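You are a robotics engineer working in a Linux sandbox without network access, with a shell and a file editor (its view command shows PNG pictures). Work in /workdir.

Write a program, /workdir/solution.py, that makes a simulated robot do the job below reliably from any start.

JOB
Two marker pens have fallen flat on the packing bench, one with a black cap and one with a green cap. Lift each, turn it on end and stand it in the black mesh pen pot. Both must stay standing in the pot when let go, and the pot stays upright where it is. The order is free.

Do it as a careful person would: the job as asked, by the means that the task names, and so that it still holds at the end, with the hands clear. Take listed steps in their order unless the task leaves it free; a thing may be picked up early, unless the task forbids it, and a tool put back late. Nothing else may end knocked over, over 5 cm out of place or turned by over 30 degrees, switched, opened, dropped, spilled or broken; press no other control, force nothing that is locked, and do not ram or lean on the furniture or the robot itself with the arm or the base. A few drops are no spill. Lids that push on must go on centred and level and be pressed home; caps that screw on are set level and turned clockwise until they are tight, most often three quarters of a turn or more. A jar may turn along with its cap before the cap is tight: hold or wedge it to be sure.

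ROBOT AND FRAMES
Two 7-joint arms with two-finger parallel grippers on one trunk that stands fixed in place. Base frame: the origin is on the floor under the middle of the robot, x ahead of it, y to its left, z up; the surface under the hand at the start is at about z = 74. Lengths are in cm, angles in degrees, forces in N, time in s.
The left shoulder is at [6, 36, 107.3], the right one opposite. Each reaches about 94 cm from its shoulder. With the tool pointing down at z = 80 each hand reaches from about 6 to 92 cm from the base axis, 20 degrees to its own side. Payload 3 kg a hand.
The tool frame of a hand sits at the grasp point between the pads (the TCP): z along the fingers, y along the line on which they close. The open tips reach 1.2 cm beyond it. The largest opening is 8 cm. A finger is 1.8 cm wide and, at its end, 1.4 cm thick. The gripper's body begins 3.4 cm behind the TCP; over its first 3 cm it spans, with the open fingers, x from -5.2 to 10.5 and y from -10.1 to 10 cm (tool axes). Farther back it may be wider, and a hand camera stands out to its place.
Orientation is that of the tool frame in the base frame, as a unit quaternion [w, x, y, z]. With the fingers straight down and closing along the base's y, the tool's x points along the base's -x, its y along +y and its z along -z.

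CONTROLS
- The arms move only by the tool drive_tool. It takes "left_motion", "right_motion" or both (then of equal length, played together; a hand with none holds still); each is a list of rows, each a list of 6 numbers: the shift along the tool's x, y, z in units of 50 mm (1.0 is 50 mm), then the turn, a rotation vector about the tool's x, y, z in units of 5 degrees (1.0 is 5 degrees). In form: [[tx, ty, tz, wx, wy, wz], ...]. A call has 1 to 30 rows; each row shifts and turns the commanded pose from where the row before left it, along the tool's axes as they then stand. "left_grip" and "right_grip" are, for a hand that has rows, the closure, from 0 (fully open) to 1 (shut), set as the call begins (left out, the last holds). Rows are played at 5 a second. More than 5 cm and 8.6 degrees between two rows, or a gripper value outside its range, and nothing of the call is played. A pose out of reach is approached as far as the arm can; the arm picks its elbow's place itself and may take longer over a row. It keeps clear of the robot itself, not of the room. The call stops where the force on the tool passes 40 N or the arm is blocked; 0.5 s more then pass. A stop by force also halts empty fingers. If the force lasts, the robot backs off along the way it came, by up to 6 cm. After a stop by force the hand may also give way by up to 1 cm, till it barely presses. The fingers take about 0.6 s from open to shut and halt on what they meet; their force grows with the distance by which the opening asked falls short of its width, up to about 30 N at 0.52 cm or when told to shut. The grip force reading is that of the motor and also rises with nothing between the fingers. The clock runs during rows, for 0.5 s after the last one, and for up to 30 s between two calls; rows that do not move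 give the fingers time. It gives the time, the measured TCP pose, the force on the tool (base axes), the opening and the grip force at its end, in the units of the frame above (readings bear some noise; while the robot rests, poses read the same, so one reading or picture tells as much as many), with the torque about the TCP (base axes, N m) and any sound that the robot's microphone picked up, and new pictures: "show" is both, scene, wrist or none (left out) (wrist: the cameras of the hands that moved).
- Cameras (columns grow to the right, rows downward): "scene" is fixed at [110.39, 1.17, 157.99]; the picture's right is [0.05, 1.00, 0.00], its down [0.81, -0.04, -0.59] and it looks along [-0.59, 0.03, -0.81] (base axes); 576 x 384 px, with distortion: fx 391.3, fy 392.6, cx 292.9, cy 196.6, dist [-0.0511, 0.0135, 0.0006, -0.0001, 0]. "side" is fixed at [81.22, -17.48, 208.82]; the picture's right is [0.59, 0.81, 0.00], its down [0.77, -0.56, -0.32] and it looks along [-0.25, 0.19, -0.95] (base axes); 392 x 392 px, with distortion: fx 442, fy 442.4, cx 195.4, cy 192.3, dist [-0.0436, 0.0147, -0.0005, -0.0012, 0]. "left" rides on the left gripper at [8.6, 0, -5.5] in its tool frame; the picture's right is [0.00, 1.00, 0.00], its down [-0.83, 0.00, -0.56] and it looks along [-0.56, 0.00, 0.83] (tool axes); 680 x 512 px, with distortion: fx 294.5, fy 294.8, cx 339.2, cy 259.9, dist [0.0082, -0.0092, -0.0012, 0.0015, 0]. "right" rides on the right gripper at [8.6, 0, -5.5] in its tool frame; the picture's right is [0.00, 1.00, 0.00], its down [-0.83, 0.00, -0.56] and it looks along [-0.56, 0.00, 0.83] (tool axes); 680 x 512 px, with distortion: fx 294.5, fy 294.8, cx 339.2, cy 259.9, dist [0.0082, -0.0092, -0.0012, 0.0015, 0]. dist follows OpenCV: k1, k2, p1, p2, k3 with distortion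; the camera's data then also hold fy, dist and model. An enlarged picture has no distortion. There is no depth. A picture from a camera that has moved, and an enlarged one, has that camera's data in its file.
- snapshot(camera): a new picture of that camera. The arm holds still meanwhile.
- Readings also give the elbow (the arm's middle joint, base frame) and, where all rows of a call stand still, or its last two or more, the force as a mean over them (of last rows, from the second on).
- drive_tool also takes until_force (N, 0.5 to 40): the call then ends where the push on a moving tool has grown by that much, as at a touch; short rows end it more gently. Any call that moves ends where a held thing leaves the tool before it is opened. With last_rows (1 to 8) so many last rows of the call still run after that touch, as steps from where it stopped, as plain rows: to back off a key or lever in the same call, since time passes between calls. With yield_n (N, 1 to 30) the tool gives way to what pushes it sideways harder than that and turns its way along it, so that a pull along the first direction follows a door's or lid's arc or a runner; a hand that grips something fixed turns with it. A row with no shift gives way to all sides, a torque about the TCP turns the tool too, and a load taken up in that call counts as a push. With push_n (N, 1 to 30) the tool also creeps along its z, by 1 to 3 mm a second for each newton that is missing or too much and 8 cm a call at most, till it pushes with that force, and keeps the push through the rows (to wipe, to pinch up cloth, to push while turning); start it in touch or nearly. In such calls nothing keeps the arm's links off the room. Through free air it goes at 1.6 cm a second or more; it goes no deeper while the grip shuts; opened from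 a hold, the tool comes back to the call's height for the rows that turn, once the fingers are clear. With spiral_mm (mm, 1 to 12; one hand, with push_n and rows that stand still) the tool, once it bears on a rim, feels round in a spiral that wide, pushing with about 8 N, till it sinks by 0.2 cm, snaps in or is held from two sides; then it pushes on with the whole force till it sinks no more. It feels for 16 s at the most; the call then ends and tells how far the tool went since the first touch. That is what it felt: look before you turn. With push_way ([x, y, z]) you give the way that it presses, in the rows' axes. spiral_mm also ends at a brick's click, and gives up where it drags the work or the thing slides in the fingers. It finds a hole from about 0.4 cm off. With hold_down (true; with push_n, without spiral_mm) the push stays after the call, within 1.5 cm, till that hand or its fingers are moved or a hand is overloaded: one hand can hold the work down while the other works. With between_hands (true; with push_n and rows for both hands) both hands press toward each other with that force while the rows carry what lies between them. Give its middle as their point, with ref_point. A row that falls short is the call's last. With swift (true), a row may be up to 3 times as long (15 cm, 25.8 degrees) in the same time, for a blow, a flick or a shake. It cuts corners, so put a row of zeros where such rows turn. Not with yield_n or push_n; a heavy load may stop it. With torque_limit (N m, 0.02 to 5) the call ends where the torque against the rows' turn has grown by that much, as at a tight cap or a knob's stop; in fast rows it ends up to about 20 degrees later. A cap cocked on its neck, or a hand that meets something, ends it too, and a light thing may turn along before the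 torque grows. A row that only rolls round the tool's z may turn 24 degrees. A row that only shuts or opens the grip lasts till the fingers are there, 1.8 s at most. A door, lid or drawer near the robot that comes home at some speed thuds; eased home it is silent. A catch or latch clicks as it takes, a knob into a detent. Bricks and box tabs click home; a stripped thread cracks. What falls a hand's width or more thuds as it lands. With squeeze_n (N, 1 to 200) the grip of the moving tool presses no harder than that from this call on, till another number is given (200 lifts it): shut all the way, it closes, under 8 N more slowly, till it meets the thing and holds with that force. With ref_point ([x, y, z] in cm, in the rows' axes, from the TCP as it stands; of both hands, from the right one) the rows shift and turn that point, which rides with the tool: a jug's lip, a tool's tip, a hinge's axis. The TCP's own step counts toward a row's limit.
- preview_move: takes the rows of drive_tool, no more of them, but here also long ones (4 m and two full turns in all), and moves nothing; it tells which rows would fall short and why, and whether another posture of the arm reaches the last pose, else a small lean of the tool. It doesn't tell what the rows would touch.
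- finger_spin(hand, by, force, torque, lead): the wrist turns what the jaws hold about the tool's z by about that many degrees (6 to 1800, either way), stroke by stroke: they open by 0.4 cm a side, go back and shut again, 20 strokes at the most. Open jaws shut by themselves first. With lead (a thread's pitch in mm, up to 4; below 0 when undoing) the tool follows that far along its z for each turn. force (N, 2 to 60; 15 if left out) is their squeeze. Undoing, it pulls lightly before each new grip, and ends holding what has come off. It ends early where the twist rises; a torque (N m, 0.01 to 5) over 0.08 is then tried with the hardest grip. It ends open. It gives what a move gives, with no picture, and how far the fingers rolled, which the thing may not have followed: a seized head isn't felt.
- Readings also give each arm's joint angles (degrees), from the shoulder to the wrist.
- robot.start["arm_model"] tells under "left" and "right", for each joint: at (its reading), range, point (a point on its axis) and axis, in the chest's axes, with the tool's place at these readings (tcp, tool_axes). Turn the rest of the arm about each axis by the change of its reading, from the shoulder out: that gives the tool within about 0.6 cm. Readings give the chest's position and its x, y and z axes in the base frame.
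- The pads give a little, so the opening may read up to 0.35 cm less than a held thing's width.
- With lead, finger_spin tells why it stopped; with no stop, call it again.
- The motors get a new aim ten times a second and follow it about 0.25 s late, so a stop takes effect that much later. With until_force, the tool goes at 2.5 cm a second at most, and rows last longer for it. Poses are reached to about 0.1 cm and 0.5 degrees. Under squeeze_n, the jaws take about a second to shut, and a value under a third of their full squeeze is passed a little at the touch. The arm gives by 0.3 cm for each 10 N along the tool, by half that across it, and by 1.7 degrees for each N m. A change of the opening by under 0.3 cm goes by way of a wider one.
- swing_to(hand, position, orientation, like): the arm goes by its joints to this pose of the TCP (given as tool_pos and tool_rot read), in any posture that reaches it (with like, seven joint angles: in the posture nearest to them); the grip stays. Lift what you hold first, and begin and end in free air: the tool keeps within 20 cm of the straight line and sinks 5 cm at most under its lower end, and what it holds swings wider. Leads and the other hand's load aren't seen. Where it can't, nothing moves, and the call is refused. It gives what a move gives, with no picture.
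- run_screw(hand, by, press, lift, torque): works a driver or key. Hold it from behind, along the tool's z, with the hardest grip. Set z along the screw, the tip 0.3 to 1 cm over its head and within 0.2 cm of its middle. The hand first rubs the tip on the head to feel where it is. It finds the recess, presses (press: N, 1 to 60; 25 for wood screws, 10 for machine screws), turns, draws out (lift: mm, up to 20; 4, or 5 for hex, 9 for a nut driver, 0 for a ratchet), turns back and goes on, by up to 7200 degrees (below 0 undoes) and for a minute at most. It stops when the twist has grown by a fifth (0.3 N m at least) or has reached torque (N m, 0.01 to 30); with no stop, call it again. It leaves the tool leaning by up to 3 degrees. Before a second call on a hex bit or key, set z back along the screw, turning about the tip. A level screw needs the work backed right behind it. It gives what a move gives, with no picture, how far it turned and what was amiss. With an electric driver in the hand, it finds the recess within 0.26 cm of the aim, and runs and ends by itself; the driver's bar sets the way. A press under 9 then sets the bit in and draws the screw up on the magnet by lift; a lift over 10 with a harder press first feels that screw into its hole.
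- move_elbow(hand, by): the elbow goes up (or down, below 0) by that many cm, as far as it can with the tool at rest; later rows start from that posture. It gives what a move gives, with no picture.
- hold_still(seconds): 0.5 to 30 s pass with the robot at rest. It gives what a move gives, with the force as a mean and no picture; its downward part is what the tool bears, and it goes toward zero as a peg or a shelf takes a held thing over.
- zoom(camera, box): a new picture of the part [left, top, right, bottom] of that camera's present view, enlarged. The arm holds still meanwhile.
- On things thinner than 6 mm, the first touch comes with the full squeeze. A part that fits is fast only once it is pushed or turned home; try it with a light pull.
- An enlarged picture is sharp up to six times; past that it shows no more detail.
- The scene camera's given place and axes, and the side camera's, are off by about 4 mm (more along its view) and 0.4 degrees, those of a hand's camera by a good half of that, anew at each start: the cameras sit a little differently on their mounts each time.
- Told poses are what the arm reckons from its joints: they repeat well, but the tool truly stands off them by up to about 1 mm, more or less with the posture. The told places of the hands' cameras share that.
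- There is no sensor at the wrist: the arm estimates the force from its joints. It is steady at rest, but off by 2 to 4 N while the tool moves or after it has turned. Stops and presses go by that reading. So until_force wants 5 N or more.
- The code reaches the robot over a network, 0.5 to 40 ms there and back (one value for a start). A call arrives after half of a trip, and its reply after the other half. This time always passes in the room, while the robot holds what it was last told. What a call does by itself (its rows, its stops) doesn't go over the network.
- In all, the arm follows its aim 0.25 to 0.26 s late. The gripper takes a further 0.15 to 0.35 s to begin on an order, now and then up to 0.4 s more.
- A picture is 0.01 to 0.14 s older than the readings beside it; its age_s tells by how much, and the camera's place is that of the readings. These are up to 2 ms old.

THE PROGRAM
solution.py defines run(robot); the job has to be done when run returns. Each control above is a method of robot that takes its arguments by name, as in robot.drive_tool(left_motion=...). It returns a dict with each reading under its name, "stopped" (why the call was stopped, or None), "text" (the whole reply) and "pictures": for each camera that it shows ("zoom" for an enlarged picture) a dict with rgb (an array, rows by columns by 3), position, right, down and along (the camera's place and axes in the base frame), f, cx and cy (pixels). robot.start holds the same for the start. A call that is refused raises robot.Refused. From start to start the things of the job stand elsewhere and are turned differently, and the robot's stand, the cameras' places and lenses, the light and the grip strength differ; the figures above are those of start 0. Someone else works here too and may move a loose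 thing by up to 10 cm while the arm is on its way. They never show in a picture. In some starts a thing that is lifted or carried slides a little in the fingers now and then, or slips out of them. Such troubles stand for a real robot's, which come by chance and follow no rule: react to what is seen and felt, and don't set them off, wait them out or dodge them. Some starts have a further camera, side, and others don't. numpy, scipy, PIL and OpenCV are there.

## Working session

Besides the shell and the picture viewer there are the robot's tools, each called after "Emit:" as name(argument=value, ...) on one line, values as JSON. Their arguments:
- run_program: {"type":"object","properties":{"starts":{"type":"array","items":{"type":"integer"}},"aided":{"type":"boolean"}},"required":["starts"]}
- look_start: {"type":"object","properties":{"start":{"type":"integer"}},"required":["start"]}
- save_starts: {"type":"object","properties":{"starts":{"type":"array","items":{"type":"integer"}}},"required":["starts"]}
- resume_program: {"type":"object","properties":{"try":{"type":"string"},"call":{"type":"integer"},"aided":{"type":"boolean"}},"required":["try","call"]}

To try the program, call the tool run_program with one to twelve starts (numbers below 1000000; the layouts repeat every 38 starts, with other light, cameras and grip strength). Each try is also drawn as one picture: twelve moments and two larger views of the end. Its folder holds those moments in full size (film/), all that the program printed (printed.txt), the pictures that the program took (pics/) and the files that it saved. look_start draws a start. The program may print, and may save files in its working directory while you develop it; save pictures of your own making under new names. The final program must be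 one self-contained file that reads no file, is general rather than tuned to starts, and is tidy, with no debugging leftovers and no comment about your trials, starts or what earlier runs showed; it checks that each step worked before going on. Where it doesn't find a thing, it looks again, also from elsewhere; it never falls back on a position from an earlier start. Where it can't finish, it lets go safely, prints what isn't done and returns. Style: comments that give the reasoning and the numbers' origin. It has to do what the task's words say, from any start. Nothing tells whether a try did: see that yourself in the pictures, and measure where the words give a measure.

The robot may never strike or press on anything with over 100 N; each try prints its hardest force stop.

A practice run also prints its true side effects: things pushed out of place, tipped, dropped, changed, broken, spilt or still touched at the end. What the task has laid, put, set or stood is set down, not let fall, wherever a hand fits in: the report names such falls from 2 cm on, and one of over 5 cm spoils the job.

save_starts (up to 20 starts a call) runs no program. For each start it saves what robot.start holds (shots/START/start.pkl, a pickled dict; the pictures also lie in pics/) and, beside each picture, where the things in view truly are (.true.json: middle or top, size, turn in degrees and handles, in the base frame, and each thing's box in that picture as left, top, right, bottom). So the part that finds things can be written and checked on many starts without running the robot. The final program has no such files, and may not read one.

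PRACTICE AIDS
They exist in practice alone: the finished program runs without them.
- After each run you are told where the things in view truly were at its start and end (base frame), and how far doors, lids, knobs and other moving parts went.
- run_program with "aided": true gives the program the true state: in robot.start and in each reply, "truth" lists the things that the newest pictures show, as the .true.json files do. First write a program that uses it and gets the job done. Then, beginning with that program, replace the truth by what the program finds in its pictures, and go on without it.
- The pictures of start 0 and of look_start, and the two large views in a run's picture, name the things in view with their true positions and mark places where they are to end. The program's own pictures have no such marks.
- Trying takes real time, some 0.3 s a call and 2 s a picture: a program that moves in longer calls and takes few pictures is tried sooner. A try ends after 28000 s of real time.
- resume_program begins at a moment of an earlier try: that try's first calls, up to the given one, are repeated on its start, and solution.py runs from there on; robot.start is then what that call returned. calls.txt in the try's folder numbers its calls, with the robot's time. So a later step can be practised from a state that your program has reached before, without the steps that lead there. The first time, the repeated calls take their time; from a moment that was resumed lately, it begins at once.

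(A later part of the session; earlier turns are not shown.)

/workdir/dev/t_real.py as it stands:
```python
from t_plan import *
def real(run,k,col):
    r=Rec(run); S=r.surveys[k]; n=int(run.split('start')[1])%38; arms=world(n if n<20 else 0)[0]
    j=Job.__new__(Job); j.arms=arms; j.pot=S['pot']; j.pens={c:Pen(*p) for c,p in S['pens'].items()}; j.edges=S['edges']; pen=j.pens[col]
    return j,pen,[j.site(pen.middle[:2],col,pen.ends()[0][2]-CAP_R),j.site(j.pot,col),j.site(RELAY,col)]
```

```bash
cd /workdir; cat dev/src/g_job.py
```

```text
# ------------------------------------------------------------------- the job

FEEL_CM = 0.35          # rows this short stop within 0.4 cm of a touch
MOVED = 1.2             # three times what the errors of a hand's camera and of the arm add up to
MAX_STEPS = 80          # a smooth job takes 7, and each setback 2 more
MAX_IMPASSES = 4        # for each pen; a fresh look may show a way where the last did not
MAX_STROKES = 8         # for each pen; enough to roll it by half of the hand's width

# The hand's places in a survey as (turn round the place, ahead, aside). The near
# ones are for stereo; the wide ones part the pens in the pot from each other.
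NEAR_VIEWS = [(0, -6, 0), (0, 2, -8), (0, 2, 8), (0, 0, 0)]
WIDE_VIEWS = [(60, -5, 0), (-60, -5, 0)]


class Job:
    def __init__(self, robot):
        self.robot = robot
        self.arms = [Arm(robot, "left"), Arm(robot, "right")]
        self.fixed_cameras = [name for name in robot.start["pictures"] if name not in ("left", "right")]
        self.pot = None                     # the pot's centre, while it is known
        self.pens = {}                      # the pens by colour, as last surveyed
        self.well_seen = {}                 # whether that was in the middle of the pictures
        self.edges = np.empty((0, 3))       # raised edges of everything else
        self.surveyed = []                  # the middles of all surveys
        self.failed_grips = []
        self.strokes_left = dict.fromkeys(COLOURS, MAX_STROKES)
        views = [View(robot.start["pictures"][name]) for name in self.fixed_cameras]
        views += [arm.view(robot.start) for arm in self.arms]
        # Where to look first for each thing.
        self.leads = {thing: self.spot(views, thing)[:1] for thing in ("pot", *COLOURS)}

    # Looking

    @staticmethod
    def spot(views, thing):
        """Places anywhere in reach that are worth a close look for the pot or a pen."""
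        places = grid(np.arange(32, 106, 0.6), np.arange(-80, 80, 0.6))
        if thing == "pot":
            return search_pot(views, places, 2)
        pattern = partial(pen_pattern, thing)
        pens = search_pen(views, pattern, *pens_at(views, at_height(places, BENCH + CAP_R), LEVEL), 3)
        fits = sorted((fit_pen(views, pattern, pen, [0.6, 0.6, 0, 4, 0]) for pen in pens), key=lambda fit: -fit[1])
        return [pen.middle[:2] for pen, score in fits[:2] if score > SURE_EXPECTED]

    def overviews(self):
        """Sets of pictures from the fixed cameras and from a hand held high, each time elsewhere."""
        for y in (15, -15, 50, -50):
            arm = self.take_arm(np.array([50, y]))
            arm.swing(np.array([50, y, BENCH + 34, 0, 0, 0]))
            yield [arm.look()] + [View(self.robot.snapshot(camera=name)["pictures"][name])
                                  for name in self.fixed_cameras]

    def take_arm(self, place):
        """The arm nearer to a place, with the other one parked."""
        arm, other = sorted(self.arms, key=lambda arm: arm.span(place))
        other.park()
        return arm

    def visits(self, place):
        """How often a place has been surveyed."""
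        return sum(norm(place - earlier) < CENTRED for earlier in self.surveyed)

    def views_round(self, place, stations):
        """Pictures of a place from a hand's camera."""
        arm = self.take_arm(place)
        back = arm.span(place) - np.clip(arm.span(place) - 4, 38, 70)   # short of the place, within easy reach
        side = (0, 15, -15)[self.visits(place) % 3]                     # each visit from somewhat elsewhere
        limit = np.interp(arm.span(place), [70, 88], [75, 42])          # the arm cannot go far round a distant place
        views = []
        for turn, ahead, aside in stations:
            yaw = arm.outward(place) + np.clip(turn + side, -limit, limit)
            position = np.r_[place, BENCH + 27] + (ahead - back) * heading(yaw) + aside * heading(yaw + 90)
            # The place is to show 24 degrees off the tool's axis, well clear of the fingers.
            pose = np.r_[position, yaw, np.degrees(np.arctan2(back + 8.6, 33)) - 24, 0]
            if not views:
                arm.swing(pose)
                arm.set_gap(Arm.MAX_GAP)
            else:
                arm.drive(arm.rows([pose]) + 2 * Arm.STILL)
            views.append(arm.look())
        return views

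    def standing(self):
        return [colour for colour, pen in self.pens.items() if stands_in(pen, self.pot)]

    def forget_pot(self):
        for colour in self.standing():
            del self.pens[colour]
        self.pot = None

    def survey(self, place, wanted=None):
        """Look closely round a place, and bring what is known of it up to date."""
        at_pot = wanted == "pot" or (self.pot is not None and norm(self.pot - place) < CENTRED)
        views = self.views_round(place, WIDE_VIEWS + NEAR_VIEWS if at_pot else NEAR_VIEWS)
        self.note_pot(views, place, at_pot)
        for colour in COLOURS:
            if colour not in self.standing():
                self.note_pen(views, place, colour, anyhow=colour == wanted)
        self.note_edges(views[-len(NEAR_VIEWS):], place)
        self.surveyed.append(place)

    def note_pot(self, views, place, at_pot):
        """A survey of the pot itself judges it and its pens afresh; any other only notices if it has moved."""
        if at_pot:
            self.forget_pot()
        ticks = np.arange(-14, 14, 0.5)
        for rough in search_pot(views, grid(ticks, ticks) + place, 1):
            centre, score = fit_pot(views, rough, 0.5)
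            if score > SURE_POT:
                self.leads["pot"] = [centre]
                if at_pot and norm(centre - place) < CENTRED:
                    self.pot = centre
                elif self.pot is not None and norm(centre - self.pot) > MOVED:
                    self.forget_pot()

    def note_pen(self, views, place, colour, anyhow):
        """What is known of a pen off the middle of the pictures stands, unless it is seen elsewhere."""
        earlier = self.pens.pop(colour, None)
        pen = see_pen(views, colour, place, self.pot, self.pens.values(), anyhow)
        unmoved = pen and earlier and norm(pen.shaft() - earlier.shaft()).max() < MOVED
        if earlier and norm(earlier.middle[:2] - place) > CENTRED and (unmoved or not pen):
            self.pens[colour] = earlier
        elif pen:
            self.pens[colour] = pen
            self.well_seen[colour] = norm(pen.middle[:2] - place) < CENTRED
            self.leads[colour] = [pen.middle[:2]]

    def note_edges(self, views, place):
        known = [pen.skin(0.7) for pen in self.pens.values()] + ([] if self.pot is None else [pot_skin(self.pot, 1.2)])
        edges = edge_points(views, place, known)
        # Stereo places the soft edge of a shadow only to within 2 cm, so lower edges do not count.
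        self.edges = np.r_[self.edges[norm(self.edges[:, :2] - place) > 14], edges[edges[:, 2] > BENCH + 2.1]]

    def find(self, thing):
        """Survey the pot or a pen: where it was last seen, else at the pot, else wherever other pictures suggest."""
        looked_at = []
        for place in chain(self.leads[thing], self.leads["pot"],
                           (place for views in self.overviews() for place in self.spot(views, thing))):
            if sum(norm(place - earlier) < 4 for earlier in looked_at) > 1:
                continue
            looked_at.append(place)
            for _ in range(3):
                self.leads[thing] = []
                self.survey(place, thing)
                if not self.leads[thing]:
                    break
                if norm(self.leads[thing][0] - place) < CENTRED:
                    return
                place = self.leads[thing][0]
        raise Impasse(f"the {thing if thing == 'pot' else 'pen'} is nowhere to be seen")

    def site(self, place, colour, ground=BENCH):
        """What is in the way of moving a pen round a place; nothing is that is lower than the ground there."""
        others = [pen.skin() for other, pen in self.pens.items() if other != colour]
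        wall = [at_height(pot_skin(self.pot, margin), POT_RIM) for margin in (0, POT_R - POT_INNER_R)]
        return Site(place, self.edges[self.edges[:, 2] > ground + 1], wall + others)

    # Handling

    def go_over(self, arm, pose):
        """Take a hand high over a pose, with the other one parked."""
        for other in self.arms:
            if other is not arm:
                other.park()
        arm.swing(at_height(pose, SWING_Z))

    @staticmethod
    def approach(arm, pose, gap, colour, surveyed, site):
        """Come down to a pose at a pen in stages, looking at each whether the pen is still there."""
        along = (pose[:3] - surveyed.middle) @ surveyed.axis

        def corrected(target):
            view = arm.look()
            if view.tones(surveyed.skin())[2].mean() < 0.8 or site.hides(surveyed, view.position):
                return target                           # too little of it can be seen from here to tell
            pen, score = fit_pen([view], partial(pen_pattern, colour), surveyed, [0.4, 0.4, 0, 3, 0], (6.0, 2.0))
            if score < SURE_EXPECTED or norm(pen.at([-5, 5]) - surveyed.at([-5, 5])).max() > MOVED:
                raise Setback("the pen is no longer where it was")
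            turn = wrap(bearing(pen.axis) - bearing(surveyed.axis)) * (abs(pen.axis[2]) < 0.5)
            return pose + np.r_[pen.at(along) - surveyed.at(along), turn, 0, 0]

        target = pose
        arm.move(shifted(pose, 7 * UP), gap=gap)        # still over the bench's other things
        for height in (2.5, 0.0):                       # just over the pen, then at it
            target = corrected(target)
            arm.move(at_height(target, arm.pose[2]), shifted(target, height * UP), cm=FEEL_CM, within=0.45,
                     until_force=TOUCH_N)
        corrected(target)

    def pick_up(self, plan, colour, pen, site):
        arm = plan.arm
        self.approach(arm, plan.grip, plan.gap, colour, pen, site)
        arm.set_gap(0.0)
        if not arm.holds or arm.gap > 2.6:      # thicker than a pen with its clip
            arm.set_gap(plan.gap)
            raise Setback("the fingers missed the pen")

    def stroke(self, colour, site, arm, first, last, shift):
        """Press lightly on a pen and draw it along; the next survey tells how far it came."""
        pen = self.pens.pop(colour)
        self.strokes_left[colour] -= 1
        self.go_over(arm, first)
        self.approach(arm, shifted(first, 0.5 * UP), Arm.MAX_GAP, colour, pen, site)
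        pressed = shifted(arm.pose, -UP)        # 0.5 cm too deep, which the give of arm and pads turns into some 8 N
        arm.drive(arm.rows([pressed, pressed, pressed + last - first], cm=FEEL_CM), until_force=2.5 * TOUCH_N)
        self.leads[colour] = [(pen.middle + shift)[:2]]

    def carry(self, plan, goal):
        """Take the held pen to above a pose."""
        arm, path = plan.arm, [plan.arm.pose]
        if arm.pose[2] < plan.lifted[2]:
            path = [at_height(arm.pose, plan.lifted[2])]
            path += Arm.between(path[0], plan.lifted, cm=2.7)       # gently, while it is near other things
        arm.move(*path, *carry_path(path[-1], goal, plan.held, self.leads["pot"][0]), within=1.5)
        if not arm.holds:
            raise Setback("the pen slipped out")

    def lay_down(self, plan, goal):
        self.carry(plan, goal)
        plan.arm.set_down(goal)

    @staticmethod
    def look_pose(plan, site):
        """Short of the pot and to its safer side, where the hand's camera sees it whole beside the pen."""
        places = plan.goal[:3] + 10 * heading(plan.goal[3] + np.array([135, -135]))
        cost = site.peril(places) + norm(places - plan.lifted[:3]) / 25
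        return np.r_[places[cost.argmin()], plan.goal[3], 33, 0]

    def stand_up(self, plan, colour, site):
        """Turn the held pen on end and set it on the pot's floor."""
        arm = plan.arm
        self.carry(plan, self.look_pose(plan, site))
        view = arm.look()
        held, score = fit_held_pen(view, arm.pose, colour, plan.held)
        if score < SURE_EXPECTED:
            raise Setback("the pen is not to be seen in the fingers")
        pot, score = fit_pot([view], self.pot, 0.5, (5.0, 1.5))
        if score < SURE_POT or norm(pot - self.pot) > MOVED:
            self.forget_pot()
            raise Setback("the pot is no longer where it was")
        goal = pose_in_pot(arm, held, self.pot, site, not self.standing())
        if goal is None:
            raise Setback("the pen has slid too far in the fingers")
        entry, goal = shifted(np.array([pose_in_mouth(goal, held, site), goal]), np.r_[pot - self.pot, 0])
        above = at_height(entry, goal[2] + 2 * PEN_HALF + 1)        # clear of the other pen's top
        arm.move(*np.linspace(above, entry, 4), *np.linspace(entry, goal, 5)[1:3])
        # A pen can slide by 3.5 cm before its end leaves the pads, so the last 4 cm go by feel.
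        arm.set_down(goal)
        arm.drive(arm.rows([shifted(arm.pose, 4 * UP - 3 * heading(goal[3]))], cm=1.5))

    def recover(self, plan):
        """After a setback: put the pen back if it is still held."""
        arm = plan.arm
        arm.drive(4 * Arm.STILL)        # time for the fingers to shut if they are empty
        if arm.holds:
            with suppress(Setback):
                self.lay_down(plan, plan.grip)
        if arm.holds:
            arm.set_down(at_height(arm.pose, plan.grip[2]))

    def move_pen(self, colour):
        """One go at getting a pen into the pot, or nearer to that."""
        pen = self.pens[colour]
        sites = [self.site(pen.middle[:2], colour, pen.ends()[0][2] - CAP_R), self.site(self.pot, colour),
                 self.site(RELAY, colour)]
        plan = plan_move(self.arms, pen, self.pot, sites, not self.standing(), self.failed_grips)
        if plan is None:
            is_flat = abs(pen.axis[2]) < 0.05
            if is_flat and self.strokes_left[colour] and (stroke := plan_stroke(self.arms, pen, sites[0])):
                return self.stroke(colour, sites[0], *stroke)
            raise Impasse("no hand can get at it or take it to the pot")
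        if not plan.into_pot and not self.visits(RELAY):
            return self.survey(RELAY)
        arm = plan.arm
        self.go_over(arm, plan.grip)
        self.failed_grips.append((arm, plan.grip))      # until it has worked
        if not arm.can_follow([plan.grip, *carry_path(plan.lifted, plan.goal, plan.held, self.pot)[::3], plan.goal]):
            raise Setback("the arm cannot follow the way")
        del self.pens[colour]
        try:
            self.pick_up(plan, colour, pen, sites[0])
            self.failed_grips.pop()
            if plan.into_pot:
                self.stand_up(plan, colour, sites[1])
            else:
                self.lay_down(plan, plan.goal)
        except Setback:
            self.recover(plan)
            self.leads[colour] = [plan.held.in_base(arm.pose).middle[:2]]
            raise
        self.leads[colour] = [self.pot if plan.into_pot else plan.held.in_base(plan.goal).middle[:2]]

    def turn(self, colour):
        """A lost pen comes first, lest it stand in the pot unseen when the other goes in. Next comes
        one within a hand's width of the pot, where the other would then stick out in the hand's way."""
        if colour not in self.pens or self.pot is None:
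            return 0
        return 1 if norm(self.pens[colour].middle[:2] - self.pot) < np.ptp(PALM[:, 1]) else 2

    def do(self):
        """Work until both pens are seen standing in the pot; returns what kept any from it."""
        impasses = {colour: [] for colour in COLOURS}
        for _ in range(MAX_STEPS):
            to_do = [colour for colour in COLOURS
                     if colour not in self.standing() and len(impasses[colour]) < MAX_IMPASSES]
            if not to_do:
                break
            # A pen that is out of the question for now may be easier once the other is gone.
            colour = min(to_do, key=lambda colour: (len(impasses[colour]), self.turn(colour)))
            try:
                if self.pot is None:
                    self.find("pot")
                elif colour not in self.pens or not self.well_seen[colour]:
                    self.find(colour)
                else:
                    self.move_pen(colour)
            except Impasse as impasse:
                impasses[colour].append(str(impasse))
                self.pens.pop(colour, None)
            except Setback as setback:
                print(f"Starting again on the {colour} pen: {setback}")
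        return {colour: (impasses[colour] or ["too many goes failed"])[-1]
                for colour in COLOURS if colour not in self.standing()}


def run(robot):
    job = Job(robot)
    undone = job.do()
    for arm in job.arms:
        arm.park()
    for colour, reason in undone.items():
        print(f"Not done: the {colour} pen does not stand in the pot; {reason}.")
    if not undone:
        print("Both pens stand in the pot.")
```

```bash
cd /workdir; cat dev/t_stroke.py; cat dev/ed.py; cat dev/mk.sh; cat dev/debug.py; cat dev/lib.py | head -60; ls runs | tail -15
```

```text
import os; os.environ['OMP_NUM_THREADS']=os.environ['OPENBLAS_NUM_THREADS']='1'
from t_real import *
def job(c,verbose=False):
    n,kind,p,*_=c
    if isinstance(n,str):
        jb,p,sites=real(n,p,'green'); arms,pot=jb.arms,jb.pot; S=lambda p:[jb.site(q,'green') for q in (p.middle[:2],pot,RELAY)]; B=layout_boxes(int(n.split('start')[1]))
    else:
        arms,pens,pot,B,E=world(n); p=Pen(*p); S=lambda p:mk_sites(p,pot,E)
    im=np.full((170,170,3),255,np.uint8); im[0]=im[:,0]=150; p0=p
    u=lambda P:np.ascontiguousarray((85-(P[...,1::-1]-p0.middle[1::-1])*4).astype('i'))
    for b in B.values(): cv2.fillPoly(im,[u(box_outline(b))],(150,150,150))
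    cv2.circle(im,tuple(u(pot).tolist()),16,(0,0,0),2); cv2.polylines(im,[u(p.shaft())],False,(0,150,0),6)
    for a in arms: cv2.circle(im,tuple(u(a.shoulder).tolist()),int(88.7*4),(0,150,255),1)
    res='none'
    if min(a.span(p.shaft()).min() for a in arms)>89.5: return 'far',im
    for k in range(9):
        t=time.time(); pl=plan_move(arms,p,pot,S(p),True,[])
        if verbose: print('plan',time.time()-t,pl and pl[1:3])
        if pl: res=f'ok{k}'; break
        t=time.time(); push=plan_stroke(arms,p,S(p)[0])
        if verbose: print('stroke',time.time()-t,push and push[1:])
        if push is None: res=f'none{k}'; break
        arm,a,b,d=push; p=Pen(p.middle+d,p.axis)
        cv2.polylines(im,[u(p.shaft())],False,(0,255,0),1); cv2.arrowedLine(im,tuple(u(a).tolist()),tuple(u(b).tolist()),(255,0,0),1)
        cv2.polylines(im,[u(placed(np.array([[0,10,-4],[0,-10,-4],[0,0,-4],[9,0,-6.]]),a))],False,(255,0,255),1)
    cv2.putText(im,f"{str(n)[-2:]}{str(kind)[0]} {p0.middle[0]:.0f},{p0.middle[1]:.0f} {res}",(3,14),0,0.5,(0,0,255) if 'none' in res else (0,0,0),1)
    return res,im
if __name__=='__main__':
    from multiprocessing import Pool
    from collections import Counter
    C=pickle.load(open('hard2.pkl','rb'))+[('025_start30','real',2)]
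    if len(sys.argv)>1:
        for c in C[-3:]: print(job(c,True)[0])
    else:
        O=Pool(2).map(job,C,1); print(sorted(Counter((c[1],o[0]) for c,o in zip(C,O)).items())); montage([o[1] for o in O if o[0] not in('ok0','far')][-56:],8)
        pickle.dump([o[0] for o in O],open('stroke.pkl','wb'))
def sub(f,*pairs):
    s=open('/workdir/dev/src/'+f).read()
    for a,b in zip(pairs[::2],pairs[1::2]):
        assert s.count(a)==1,(a,s.count(a)); s=s.replace(a,b)
    open('/workdir/dev/src/'+f,'w').write(s)
def span(f,a,b,new):
    s=open('/workdir/dev/src/'+f).read(); i=s.index(a); j=s.index(b,i) if b else len(s)
    open('/workdir/dev/src/'+f,'w').write(s[:i]+new+s[j:])
cd /workdir; cat dev/src/*.py dev/debug.py "$@" > solution.py; python -c "import solution"


# ======================================================== development logging
import pickle, time, sys, traceback
np.set_printoptions(precision=2, suppress=True, linewidth=250)
_L = []; _REC = []; _S = dict(t=0, truth=None, depth=0, looks=[])
def _log(*a): _L.append(f"{_S['t']:6.1f} " + "  " * _S['depth'] + " ".join(str(x) for x in a))
def _fmt(x):
    if isinstance(x, Pen): return f"Pen({x.middle} yaw{bearing(x.axis):.0f} rise{np.degrees(np.arcsin(np.clip(x.axis[2],-1,1))):.0f})"
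    if isinstance(x, Plan): return f"Plan({x.arm.name} {x.grip} gap{x.gap:.1f} pot={x.into_pot} {x.goal})"
    if isinstance(x, Arm): return x.name
    if isinstance(x, (tuple, list)): return "(" + ", ".join(filter(None, (_fmt(y) for y in x[-3:]))) + ")"
    if isinstance(x, (float, np.floating)): return f"{x:.2f}"
    if isinstance(x, np.ndarray): return str(x) if x.size < 8 else ""
    return str(x) if isinstance(x, (str, int, bool, type(None))) else ""
def _truth():
    return " ".join(f"{t['name'][:3]}{t['centre']}y{t['yaw']:.0f}t{t['tilt']}" for t in _S['truth'] or [] if t['name'] in ('marker pen', 'pen pot'))
def _trace(owner, name, args=True, enter=False, only_from=None, after=None):
    f = owner[name] if isinstance(owner, dict) else getattr(owner, name)
    def g(*a, **k):
        if only_from and sys._getframe(1).f_code.co_name not in only_from: return f(*a, **k)
        head = name + " " + (" ".join(filter(None, (_fmt(x) for x in a))) if args else "")
        if enter: _log(">", head)
        _S['depth'] += 1; t0 = time.process_time()
        try: r = f(*a, **k)
        except Exception as e:
            _S['depth'] -= 1; _log("!", name, repr(e)[:110]); raise
        _S['depth'] -= 1
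        if not enter or after: _log(name if enter else head, "->", _fmt(r), f"[{time.process_time()-t0:.1f}s]", after(*a) if after else "")
        return r
    owner.__setitem__(name, g) if isinstance(owner, dict) else setattr(owner, name, g)
class _Robot:
    def __init__(s, r): s._r = r; s.start = r.start; s.Refused = r.Refused
    def __getattr__(s, n):
        def g(**k):
            try: r = getattr(s._r, n)(**k)
            except s.Refused as e: _log("REFUSED", n, str(e)[:200]); raise
            _S['t'] = r.get('time_s', _S['t'])
            if r.get('pictures'): _S['truth'] = r.get('truth')
            h = k.get('hand') or ('left' if 'left_motion' in k else 'right')
            if n in ('drive_tool', 'swing_to'):
                _log("  .", n[:5], h[0], len(k.get(h + '_motion', [])), r[h + '_tool_pos'], 'q', [round(x) for x in r[h + '_joint angles']], 'gap', r[h + '_finger_gap'], r[h + '_gripper_force'], 'F', r[h + '_force'], r['stopped'] or '', r.get('heard') or '')
            if n == 'preview_move' and 'fall short' in r['text']: _log("  . preview", r['text'][:400])
            return r
        return g
_look = Arm.look
def _look2(self):
    v = _look(self); _S['looks'].append(dict(hand=self.name, pose=self.pose, gap=self.gap, off=self.camera_offset, truth=_S['truth'], by=sys._getframe(1).f_code.co_name))
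    v.index = len(_S['looks']) - 1
    if _S['looks'][-1]['by'] != 'views_round': _log("  look", v.index, _truth())
    return v
Arm.look = _look2
def _after_survey(j, place, wanted=None):
    _REC.append(dict(last=len(_S['looks']), place=place, wanted=wanted, pot=j.pot, pens={c: tuple(p) for c, p in j.pens.items()}, edges=j.edges, truth=_S['truth']))
    return f"#{len(_REC)-1} pot {j.pot} " + " ".join(c + _fmt(p) for c, p in j.pens.items()) + f" standing {j.standing()} || " + _truth()
_G = globals()
_trace(Job, 'survey', enter=True, after=_after_survey)
for _n in ('pick_up', 'stand_up', 'lay_down', 'recover'): _trace(Job, _n, args=False, enter=True)
_trace(Job, 'find', enter=True); _trace(Job, 'move_pen', enter=True)
_trace(Job, 'stroke', enter=True); _trace(_G, 'plan_stroke', args=False); _trace(_G, 'plan_move', args=False); _trace(_G, 'fit_held_pen', args=False)
_trace(_G, 'fit_pen', args=False, only_from=('sightings', 'corrected'), after=lambda v, c, *a: c.args[0] + ' ' + c.func.__name__[:5])
_trace(_G, 'fit_pot', args=False); _trace(_G, 'pose_in_pot', args=False, only_from=('stand_up',))
_run = run
def run(robot):
    try: _run(_Robot(robot))
    except Exception as e: _log(traceback.format_exc()); print("CRASH", repr(e))
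    finally:
        open('log.txt', 'w').write("\n".join(_L) + "\n"); pickle.dump(dict(looks=_S['looks'], surveys=_REC), open('rec.pkl', 'wb'))
import builtins
def print(*a):
    _log("PRINT", *a)
    if not str(a[0]).startswith("Starting"): builtins.print(*a)
import glob,os
_d=os.path.dirname(__file__)
exec(compile(''.join(open(f).read() for f in sorted(glob.glob(_d+'/src/*.py'))),'/workdir/dev/all.py','exec'))
open(_d+'/all.py','w').write(''.join(open(f).read() for f in sorted(glob.glob(_d+'/src/*.py'))))
import pickle,time,json,sys
np.set_printoptions(precision=2,suppress=True,linewidth=200)
def montage(ims,n,out='/workdir/dev/m1.png'):
    ims=list(ims)
    while len(ims)%n: ims.append(ims[0]*0)
    cv2.imwrite(out,np.vstack([np.hstack(ims[k:k+n]) for k in range(0,len(ims),n)]))
def bgr(v): return np.ascontiguousarray((v.rgb[...,::-1]*255).astype('uint8'))
def load_pic(path):
    d=json.load(open(path[:-4]+'.json')); d['rgb']=cv2.imread(path)[...,::-1]; return d
def draw_pen(im,v,pen,col=(0,0,255)):
    f,a,d=pen_frame(v,pen.middle[None],pen.axis[None]); t=np.radians(np.linspace(-90,90,13))[:,None]
    P=[]
    for s,r in((-6.75,BARREL_R),(PLUG_END,BARREL_R),(CAP_START,BARREL_R),(6.1,CAP_R),(6.75,CAP_TIP_R)):
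        p=pen.at(s)+r*(np.cos(t)*f+np.sin(t)*a); P.append(p)
        cv2.polylines(im,[(v.project(p)*16).astype('i')],False,col,1,cv2.LINE_AA,4)
    for k in(0,-1): cv2.polylines(im,[(v.project(np.array(P)[:,k])*16).astype('i')],False,col,1,cv2.LINE_AA,4)
def draw_pot(im,v,c,col=(0,255,255)):
    for r,z in((POT_R,POT_RIM),(POT_INNER_R,POT_RIM-RIM_BAND),(3.9,74.1)):
        cv2.polylines(im,[(v.project(np.r_[c[:2],z]+r*heading(np.arange(0,360,10)))*16).astype('i')],True,col,1,cv2.LINE_AA,4)
def true_pens(truth):
    return dict(zip(("black","green"),[Pen(np.array(t['centre']),heading(t['yaw'])) for t in truth if t['name']=='marker pen']))
def true_pot(truth): return np.array([t for t in truth if t['name']=='pot of pens'][0]['top'][:2])
class Rec:
    def __init__(s,run):
        s.d=glob.glob(f'/workdir/runs/{run}')[0]; r=pickle.load(open(s.d+'/rec.pkl','rb')); s.looks=r['looks']; s.surveys=r['surveys']
        s.files=[f for f in sorted(glob.glob(s.d+'/pics/*t.png'),key=lambda f:int(os.path.basename(f).split('_')[0])) if not os.path.basename(f).startswith('000_')]
        if len(s.files)!=len(s.looks): print('pics',len(s.files),'looks',len(s.looks))
    def view(s,i):
        l=s.looks[i]; return hand_view(load_pic(s.files[i]),l['pose'],l['gap'],l['off'])
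    def views(s,k):
        n=s.surveys[k]['last']; p=s.surveys[k-1]['last'] if k else 0
        return [s.view(i) for i in range(max(n-6,p),n) if s.looks[i]['by']=='views_round']
def draw_edges(im,v,P):
    for u,z in zip(v.project(P),P[:,2]-74):
        col=(255,128,0) if z<1.2 else (255,255,0) if z<2.5 else (0,255,0) if z<4.6 else (0,255,255) if z<6.5 else (0,0,255) if z<8 else (255,0,255)
        cv2.circle(im,tuple(int(k) for k in u),2,col,-1)
def label(im,t,w=None):
    if w: im=cv2.resize(im,(w,w*im.shape[0]//im.shape[1]),interpolation=cv2.INTER_AREA)
    cv2.putText(im,str(t),(5,18),0,0.6,(0,0,255),2); return im
def layout_boxes(start,truth=()):
    """true boxes (cx,cy,hx,hy,yaw,top) of platform, display, carton"""
    T=list(truth or [])
    if not T:
        T=list(pickle.load(open('/workdir/dev/layouts.pkl','rb'))[start%38].values())
    B={}
    for t in T:
        if t['name']=='tare button':
            x,y=t['centre'][:2]; B['plat']=(x+19.45,y+7.5,16,16,0,80); B['disp']=(x+.3,y+7.5,3.4,10.5,0,77.8)
        if t['name']=='small box lid': x,y=t['centre'][:2]; B['box']=(x+2.15,y-.1,7.45,10,-2,81)
    return B
def box_dist(P,b):
    d=(P[:,:2]-b[:2])@np.array([heading(b[4])[:2],heading(b[4]+90)[:2]]).T
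    return norm(np.c_[np.maximum(abs(d)-b[2:4],0),np.maximum(P[:,2]-b[5],0)])
def box_outline(b):
    c=np.array([[1,1],[1,-1],[-1,-1],[-1,1],[1,1]])*b[2:4]
    p=np.concatenate([np.linspace(u,v,int(norm(u-v)*2)) for u,v in zip(c,c[1:])])@np.array([heading(b[4])[:2],heading(b[4]+90)[:2]])+b[:2]
023_start26
023_start27
023_start28
023_start29
023_start30
023_start31
025_start24
025_start30
026_start30
027_start106
027_start144
027_start30
027_start68
028_start68
029_start68
```

```bash
cd /workdir; cat dev/t_real.py; ls runs/027_start30 runs/027_start30/film; cat dev/x_roll.py; python dev/brief.py '027*' | cut -c1-200 | head -70
```

```text
from t_plan import *
def real(run,k,col):
    r=Rec(run); S=r.surveys[k]; n=int(run.split('start')[1])%38; arms=world(n if n<20 else 0)[0]
    j=Job.__new__(Job); j.arms=arms; j.pot=S['pot']; j.pens={c:Pen(*p) for c,p in S['pens'].items()}; j.edges=S['edges']; pen=j.pens[col]
    return j,pen,[j.site(pen.middle[:2],col,pen.ends()[0][2]-CAP_R),j.site(j.pot,col),j.site(RELAY,col)]
runs/027_start30:
calls.txt
film
film.png
log.txt
pics
printed.txt
rec.pkl
solution.py

runs/027_start30/film:
00_0s.png
01_28s.png
02_46s.png
03_66s.png
04_86s.png
05_107s.png
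06_132s.png
07_165s.png
08_199s.png
09_224s.png
10_274s.png
11_327s.png

def _run(robot):
    job=Job(robot); arm=job.arms[1]
    def rep(tag):
        t=robot.snapshot(camera='right')['truth']
        print(tag,arm.pose[:3],arm.reading('force'),[(x['centre'],x['yaw'],x['tilt']) for x in t if x['name'] in('marker pen',) and x['centre'][1]<10])
        return [x for x in t if x['name']=='marker pen' and x['centre'][1]<10][0]
    P0=np.array([87.8,-7.35,77.29,183.,-30.,0]); P=P0
    job.go_over(arm,P)
    for travel,fast in ((1.5,0),(1.5,1),(1.8,1),(1.8,1),(1.8,1),(1.8,0),(2.1,1),(2.1,1),(2.1,0)):
        arm.move(shifted(P,3*UP),gap=8.0); t=rep('over')
        P=shifted(P0,np.r_[np.array(t['centre'][:2])-[88.4,-3.6],0])
        a=shifted(P,-.5*UP); b=shifted(a,travel*heading(-102.))
        arm.drive(arm.rows([shifted(P,2*UP),a,a,b],cm=FEEL_CM),until_force=20); rep('stroked')
        if fast: arm.rise(98)
        else: arm.drive(arm.rows([shifted(arm.pose,1.5*UP)],cm=FEEL_CM))
027_start30 s s s NOPLAN SLIDE s NOPLAN SLIDE s NOPLAN SLIDE s NOPLAN SLIDE s L-relay(-16,8.0) s L-relay(-16,8.0) s L s L s OK
027_start68 s s s NOPLAN SLIDE s NOPLAN SLIDE s NOPLAN L s s NOPLAN s NOPLAN s s s NOPLAN [INSERT: Not done: the green pen does not stand in the pot; no hand can get at it or take it to the pot.]
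027_start106 s s s NOPLAN SLIDE s NOPLAN SLIDE s NOPLAN L s s NOPLAN s NOPLAN s s s NOPLAN [INSERT: Not done: the green pen does not stand in the pot; no hand can get at it or take it to the pot.]
027_start144 s s s s s NOPLAN SLIDE s NOPLAN SLIDE s NOPLAN SLIDE s NOPLAN L slip@carry s L s s NOPLAN s s s NOPLAN s NOPLAN [INSERT: Not done: the green pen does not stand in the pot; no hand can get
```

View /workdir/runs/027_start30/film.png

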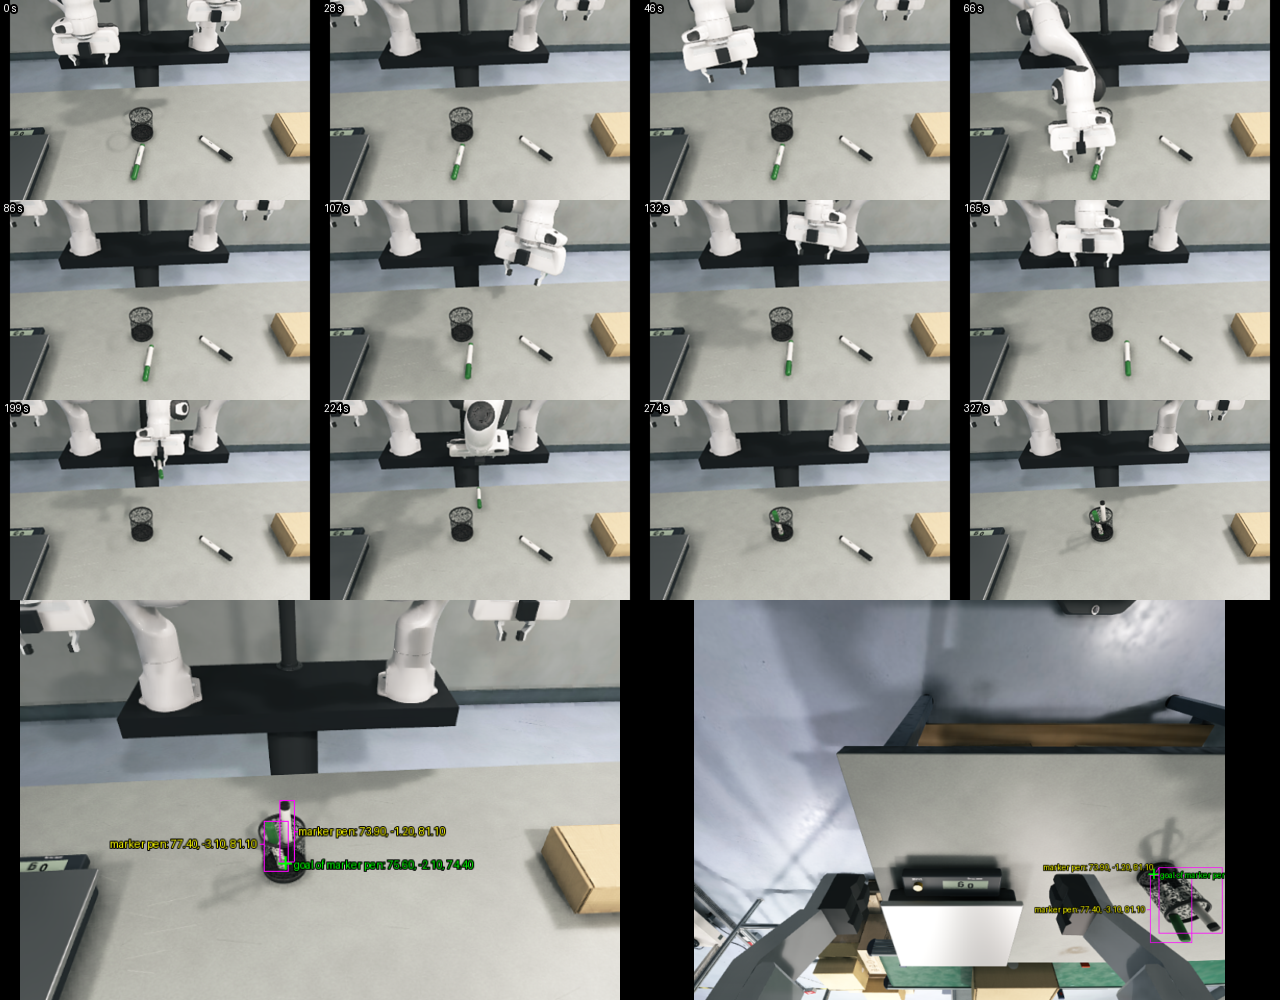

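```bash
cd /workdir; grep -E "stroke|survey ->" runs/027_start30/log.txt runs/027_start68/log.txt | cut -c1-330 | head -40
```

```text
runs/027_start30/log.txt:  19.1   survey -> None [6.0s] #0 pot [75.54 -2.09] greenPen([88.32 -3.49 74.9 ] yaw-13 rise0) standing [] || mar[85.0, 23.1, 74.9]y38t0 mar[88.4, -3.6, 74.9]y-12t0 pen[75.7, -2.1, 78.9]y83t0
runs/027_start30/log.txt:  36.5   survey -> None [1.4s] #1 pot [75.54 -2.09] greenPen([88.32 -3.49 74.9 ] yaw-13 rise0) blackPen([84.99 23.23 74.9 ] yaw38 rise0) standing [] || mar[85.0, 23.1, 74.9]y38t0 mar[88.4, -3.6, 74.9]y-12t0 pen[75.7, -2.1, 78.9]y83t0
runs/027_start30/log.txt:  49.1   survey -> None [2.0s] #2 pot [75.54 -2.09] greenPen([88.24 -3.47 74.9 ] yaw-13 rise0) blackPen([84.99 23.23 74.9 ] yaw38 rise0) standing [] || mar[85.0, 23.1, 74.9]y38t0 mar[88.4, -3.6, 74.9]y-12t0 pen[75.7, -2.1, 78.9]y83t0
runs/027_start30/log.txt:  49.1   plan_stroke  -> ([ 88.71  -7.49  77.29 181.68 -30.     0.  ], [ 88.07 -10.21  77.29 181.68 -30.     0.  ], [-0.32 -1.36  0.  ]) [1.3s] 
runs/027_start30/log.txt:  49.1   > stroke green right [ 88.71  -7.49  77.29 181.68 -30.     0.  ] [ 88.07 -10.21  77.29 181.68 -30.     0.  ] [-0.32 -1.36  0.  ]
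runs/027_start30/log.txt:  79.2   survey -> None [2.0s] #3 pot [75.54 -2.09] greenPen([89.   -0.17 74.9 ] yaw-12 rise0) blackPen([84.99 23.23 74.9 ] yaw38 rise0) standing [] || mar[85.0, 23.1, 74.9]y38t0 mar[89.2, -0.1, 74.8]y-10t145 pen[75.7, -2.1, 78.9]y83t0
runs/027_start30/log.txt:  79.2   plan_stroke  -> ([ 85.17  -2.06  79.88  33.06   0.   -35.  ], [ 83.7   -1.75  79.88  33.06   0.   -35.  ], [-1.47  0.31 -0.  ]) [1.1s] 
runs/027_start30/log.txt:  79.2   > stroke green left [ 85.17  -2.06  79.88  33.06   0.   -35.  ] [ 83.7   -1.75  79.88  33.06   0.   -35.  ] [-1.47  0.31 -0.  ]
runs/027_start30/log.txt: 108.4   survey -> None [2.0s] #4 pot [75.54 -2.09] greenPen([88.47  0.16 74.9 ] yaw-7 rise0) blackPen([84.99 23.23 74.9 ] yaw38 rise0) standing [] || mar[85.0, 23.1, 74.9]y38t0 mar[88.3, 0.2, 74.8]y-6t162 pen[75.7, -2.1, 78.9]y83t0
runs/027_start30/log.txt: 108.4   plan_stroke  -> ([  86.76    4.97   77.29 -171.54  -30.      0.  ], [  85.27    5.14   77.29 -171.54  -30.      0.  ], [-1.49  0.17 -0.  ]) [1.2s] 
runs/027_start30/log.txt: 108.4   > stroke green left [  86.76    4.97   77.29 -171.54  -30.      0.  ] [  85.27    5.14   77.29 -171.54  -30.      0.  ] [-1.49  0.17 -0.  ]
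runs/027_start30/log.txt: 137.0   survey -> None [2.1s] #5 pot [75.54 -2.09] greenPen([87.28  0.28 74.9 ] yaw-7 rise0) blackPen([84.99 23.23 74.9 ] yaw38 rise0) standing [] || mar[85.0, 23.1, 74.9]y38t0 mar[87.1, 0.4, 74.8]y-6t162 pen[75.6, -2.1, 78.9]y83t0
runs/027_start30/log.txt: 137.0   plan_stroke  -> ([  86.7     4.26   77.29 -171.77  -30.      0.  ], [  87.03    7.04   77.29 -171.77  -30.      0.  ], [ 0.17  1.39 -0.  ]) [1.3s] 
runs/027_start30/log.txt: 137.0   > stroke green left [  86.7     4.26   77.29 -171.77  -30.      0.  ] [  87.03    7.04   77.29 -171.77  -30.      0.  ] [ 0.17  1.39 -0.  ]
runs/027_start30/log.txt: 167.9   survey -> None [1.8s] #6 pot [75.54 -2.09] greenPen([87.85  6.33 74.9 ] yaw-4 rise0) blackPen([84.99 23.23 74.9 ] yaw38 rise0) standing [] || mar[85.0, 23.1, 74.9]y38t0 mar[87.7, 6.3, 74.8]y-3t145 pen[75.6, -2.1, 78.9]y83t0
runs/027_start30/log.txt: 178.2   survey -> None [1.3s] #7 pot [75.54 -2.09] greenPen([87.85  6.33 74.9 ] yaw-4 rise0) blackPen([84.99 23.23 74.9 ] yaw38 rise0) standing [] || mar[85.0, 23.1, 74.9]y38t0 mar[87.7, 6.3, 74.8]y-3t145 pen[75.6, -2.1, 78.9]y83t0
runs/027_start30/log.txt: 218.1   survey -> None [2.1s] #8 pot [75.54 -2.09] greenPen([55.65  5.4  74.9 ] yaw-1 rise0) blackPen([84.99 23.23 74.9 ] yaw38 rise0) standing [] || mar[85.0, 23.1, 74.9]y38t0 mar[55.6, 5.4, 74.9]y-2t179 pen[75.6, -2.1, 78.9]y83t0
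runs/027_start30/log.txt: 263.5   survey -> None [6.1s] #9 pot [75.39 -2.1 ] greenPen([77.26 -3.16 81.12] yaw-32 rise77) blackPen([84.99 23.23 74.9 ] yaw38 rise0) standing ['green'] || mar[85.0, 23.1, 74.9]y38t0 mar[77.4, -3.1, 81.1]y-33t103 pen[75.6, -2.1, 78.9]y83t0
runs/027_start30/log.txt: 318.9   survey -> None [6.1s] #10 pot [75.43 -2.09] greenPen([77.22 -3.19 81.15] yaw-31 rise77) blackPen([73.84 -1.31 81.18] yaw145 rise-90) standing ['green', 'black'] || mar[73.9, -1.2, 81.1]y-32t90 mar[77.4, -3.1, 81.1]y-33t103 pen[75.6, -2.1, 78.9]y83t0
runs/027_start68/log.txt:  19.2   survey -> None [6.0s] #0 pot [75.64 -2.14] greenPen([88.47 -3.52 74.9 ] yaw-13 rise0) standing [] || mar[85.0, 23.1, 74.9]y38t0 mar[88.4, -3.6, 74.9]y-12t0 pen[75.7, -2.1, 78.9]y83t0
runs/027_start68/log.txt:  36.1   survey -> None [1.4s] #1 pot [75.64 -2.14] greenPen([88.47 -3.52 74.9 ] yaw-13 rise0) blackPen([85.09 23.17 74.9 ] yaw38 rise0) standing [] || mar[85.0, 23.1, 74.9]y38t0 mar[88.4, -3.6, 74.9]y-12t0 pen[75.7, -2.1, 78.9]y83t0
runs/027_start68/log.txt:  48.7   survey -> None [2.1s] #2 pot [75.64 -2.14] greenPen([88.39 -3.53 74.9 ] yaw-13 rise0) blackPen([85.09 23.17 74.9 ] yaw38 rise0) standing [] || mar[85.0, 23.1, 74.9]y38t0 mar[88.4, -3.6, 74.9]y-12t0 pen[75.7, -2.1, 78.9]y83t0
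runs/027_start68/log.txt:  48.7   plan_stroke  -> ([ 87.73  -7.27  77.29 182.12 -30.     0.  ], [ 87.11 -10.    77.29 182.12 -30.     0.  ], [-0.31 -1.36  0.  ]) [1.2s] 
runs/027_start68/log.txt:  48.7   > stroke green right [ 87.73  -7.27  77.29 182.12 -30.     0.  ] [ 87.11 -10.    77.29 182.12 -30.     0.  ] [-0.31 -1.36  0.  ]
runs/027_start68/log.txt:  79.1   survey -> None [2.0s] #3 pot [75.64 -2.14] greenPen([89.09 -0.25 74.9 ] yaw-12 rise0) blackPen([85.09 23.17 74.9 ] yaw38 rise0) standing [] || mar[85.0, 23.1, 74.9]y38t0 mar[89.2, -0.1, 74.8]y-11t145 pen[75.7, -2.1, 78.9]y83t0
runs/027_start68/log.txt:  79.1   plan_stroke  -> ([ 85.25  -2.12  79.88  32.83   0.   -35.  ], [ 83.78  -1.81  79.88  32.83   0.   -35.  ], [-1.47  0.32 -0.  ]) [1.1s] 
runs/027_start68/log.txt:  79.1   > stroke green left [ 85.25  -2.12  79.88  32.83   0.   -35.  ] [ 83.78  -1.81  79.88  32.83   0.   -35.  ] [-1.47  0.32 -0.  ]
runs/027_start68/log.txt: 108.3   survey -> None [2.1s] #4 pot [75.64 -2.14] greenPen([88.57 -0.8  74.9 ] yaw-8 rise0) blackPen([85.09 23.17 74.9 ] yaw38 rise0) standing [] || mar[85.0, 23.1, 74.9]y38t0 mar[88.4, -0.6, 74.9]y-8t144 pen[75.7, -2.1, 78.9]y83t0
runs/027_start68/log.txt: 108.3   plan_stroke  -> None [1.1s] 
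runs/027_start68/log.txt: 158.1   survey -> None [4.9s] #5 pot [75.64 -2.16] greenPen([88.44 -0.77 74.9 ] yaw-9 rise0) blackPen([77.62 -3.28 81.09] yaw152 rise-77) standing ['black'] || mar[77.6, -3.2, 81.1]y150t78 mar[88.4, -0.6, 74.9]y-8t144 pen[75.7, -2.1, 78.9]y83t0
runs/027_start68/log.txt: 169.7   survey -> None [1.4s] #6 pot [75.64 -2.16] blackPen([77.62 -3.28 81.09] yaw152 rise-77) greenPen([88.3  -0.82 74.9 ] yaw-9 rise0) standing ['black'] || mar[77.6, -3.2, 81.1]y150t78 mar[88.4, -0.6, 74.9]y-8t144 pen[75.7, -2.1, 78.9]y83t0
runs/027_start68/log.txt: 169.7   plan_stroke  -> None [1.1s] 
runs/027_start68/log.txt: 180.1   survey -> None [1.3s] #7 pot [75.64 -2.16] blackPen([77.62 -3.28 81.09] yaw152 rise-77) greenPen([88.32 -0.88 74.9 ] yaw-9 rise0) standing ['black'] || mar[77.6, -3.2, 81.1]y150t78 mar[88.4, -0.6, 74.9]y-8t144 pen[75.7, -2.1, 78.9]y83t0
runs/027_start68/log.txt: 180.1   plan_stroke  -> None [1.1s] 
runs/027_start68/log.txt: 191.1   survey -> None [3.8s] #8 pot [75.64 -2.16] blackPen([77.62 -3.28 81.09] yaw152 rise-77) standing ['black'] || mar[77.6, -3.2, 81.1]y150t78 mar[88.4, -0.6, 74.9]y-8t144 pen[75.7, -2.1, 78.9]y83t0
runs/027_start68/log.txt: 208.4   survey -> None [5.2s] #9 pot [75.63 -2.12] greenPen([88.41 -0.71 74.9 ] yaw-8 rise0) blackPen([77.53 -3.27 81.17] yaw152 rise-77) standing ['black'] || mar[77.6, -3.2, 81.1]y150t78 mar[88.4, -0.6, 74.9]y-8t144 pen[75.7, -2.1, 78.9]y83t0
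runs/027_start68/log.txt: 220.5   survey -> None [1.4s] #10 pot [75.63 -2.12] blackPen([77.53 -3.27 81.17] yaw152 rise-77) greenPen([88.29 -0.8  74.9 ] yaw-9 rise0) standing ['black'] || mar[77.6, -3.2, 81.1]y150t78 mar[88.4, -0.6, 74.9]y-8t144 pen[75.7, -2.1, 78.9]y83t0
runs/027_start68/log.txt: 220.5   plan_stroke  -> None [1.2s] 
```

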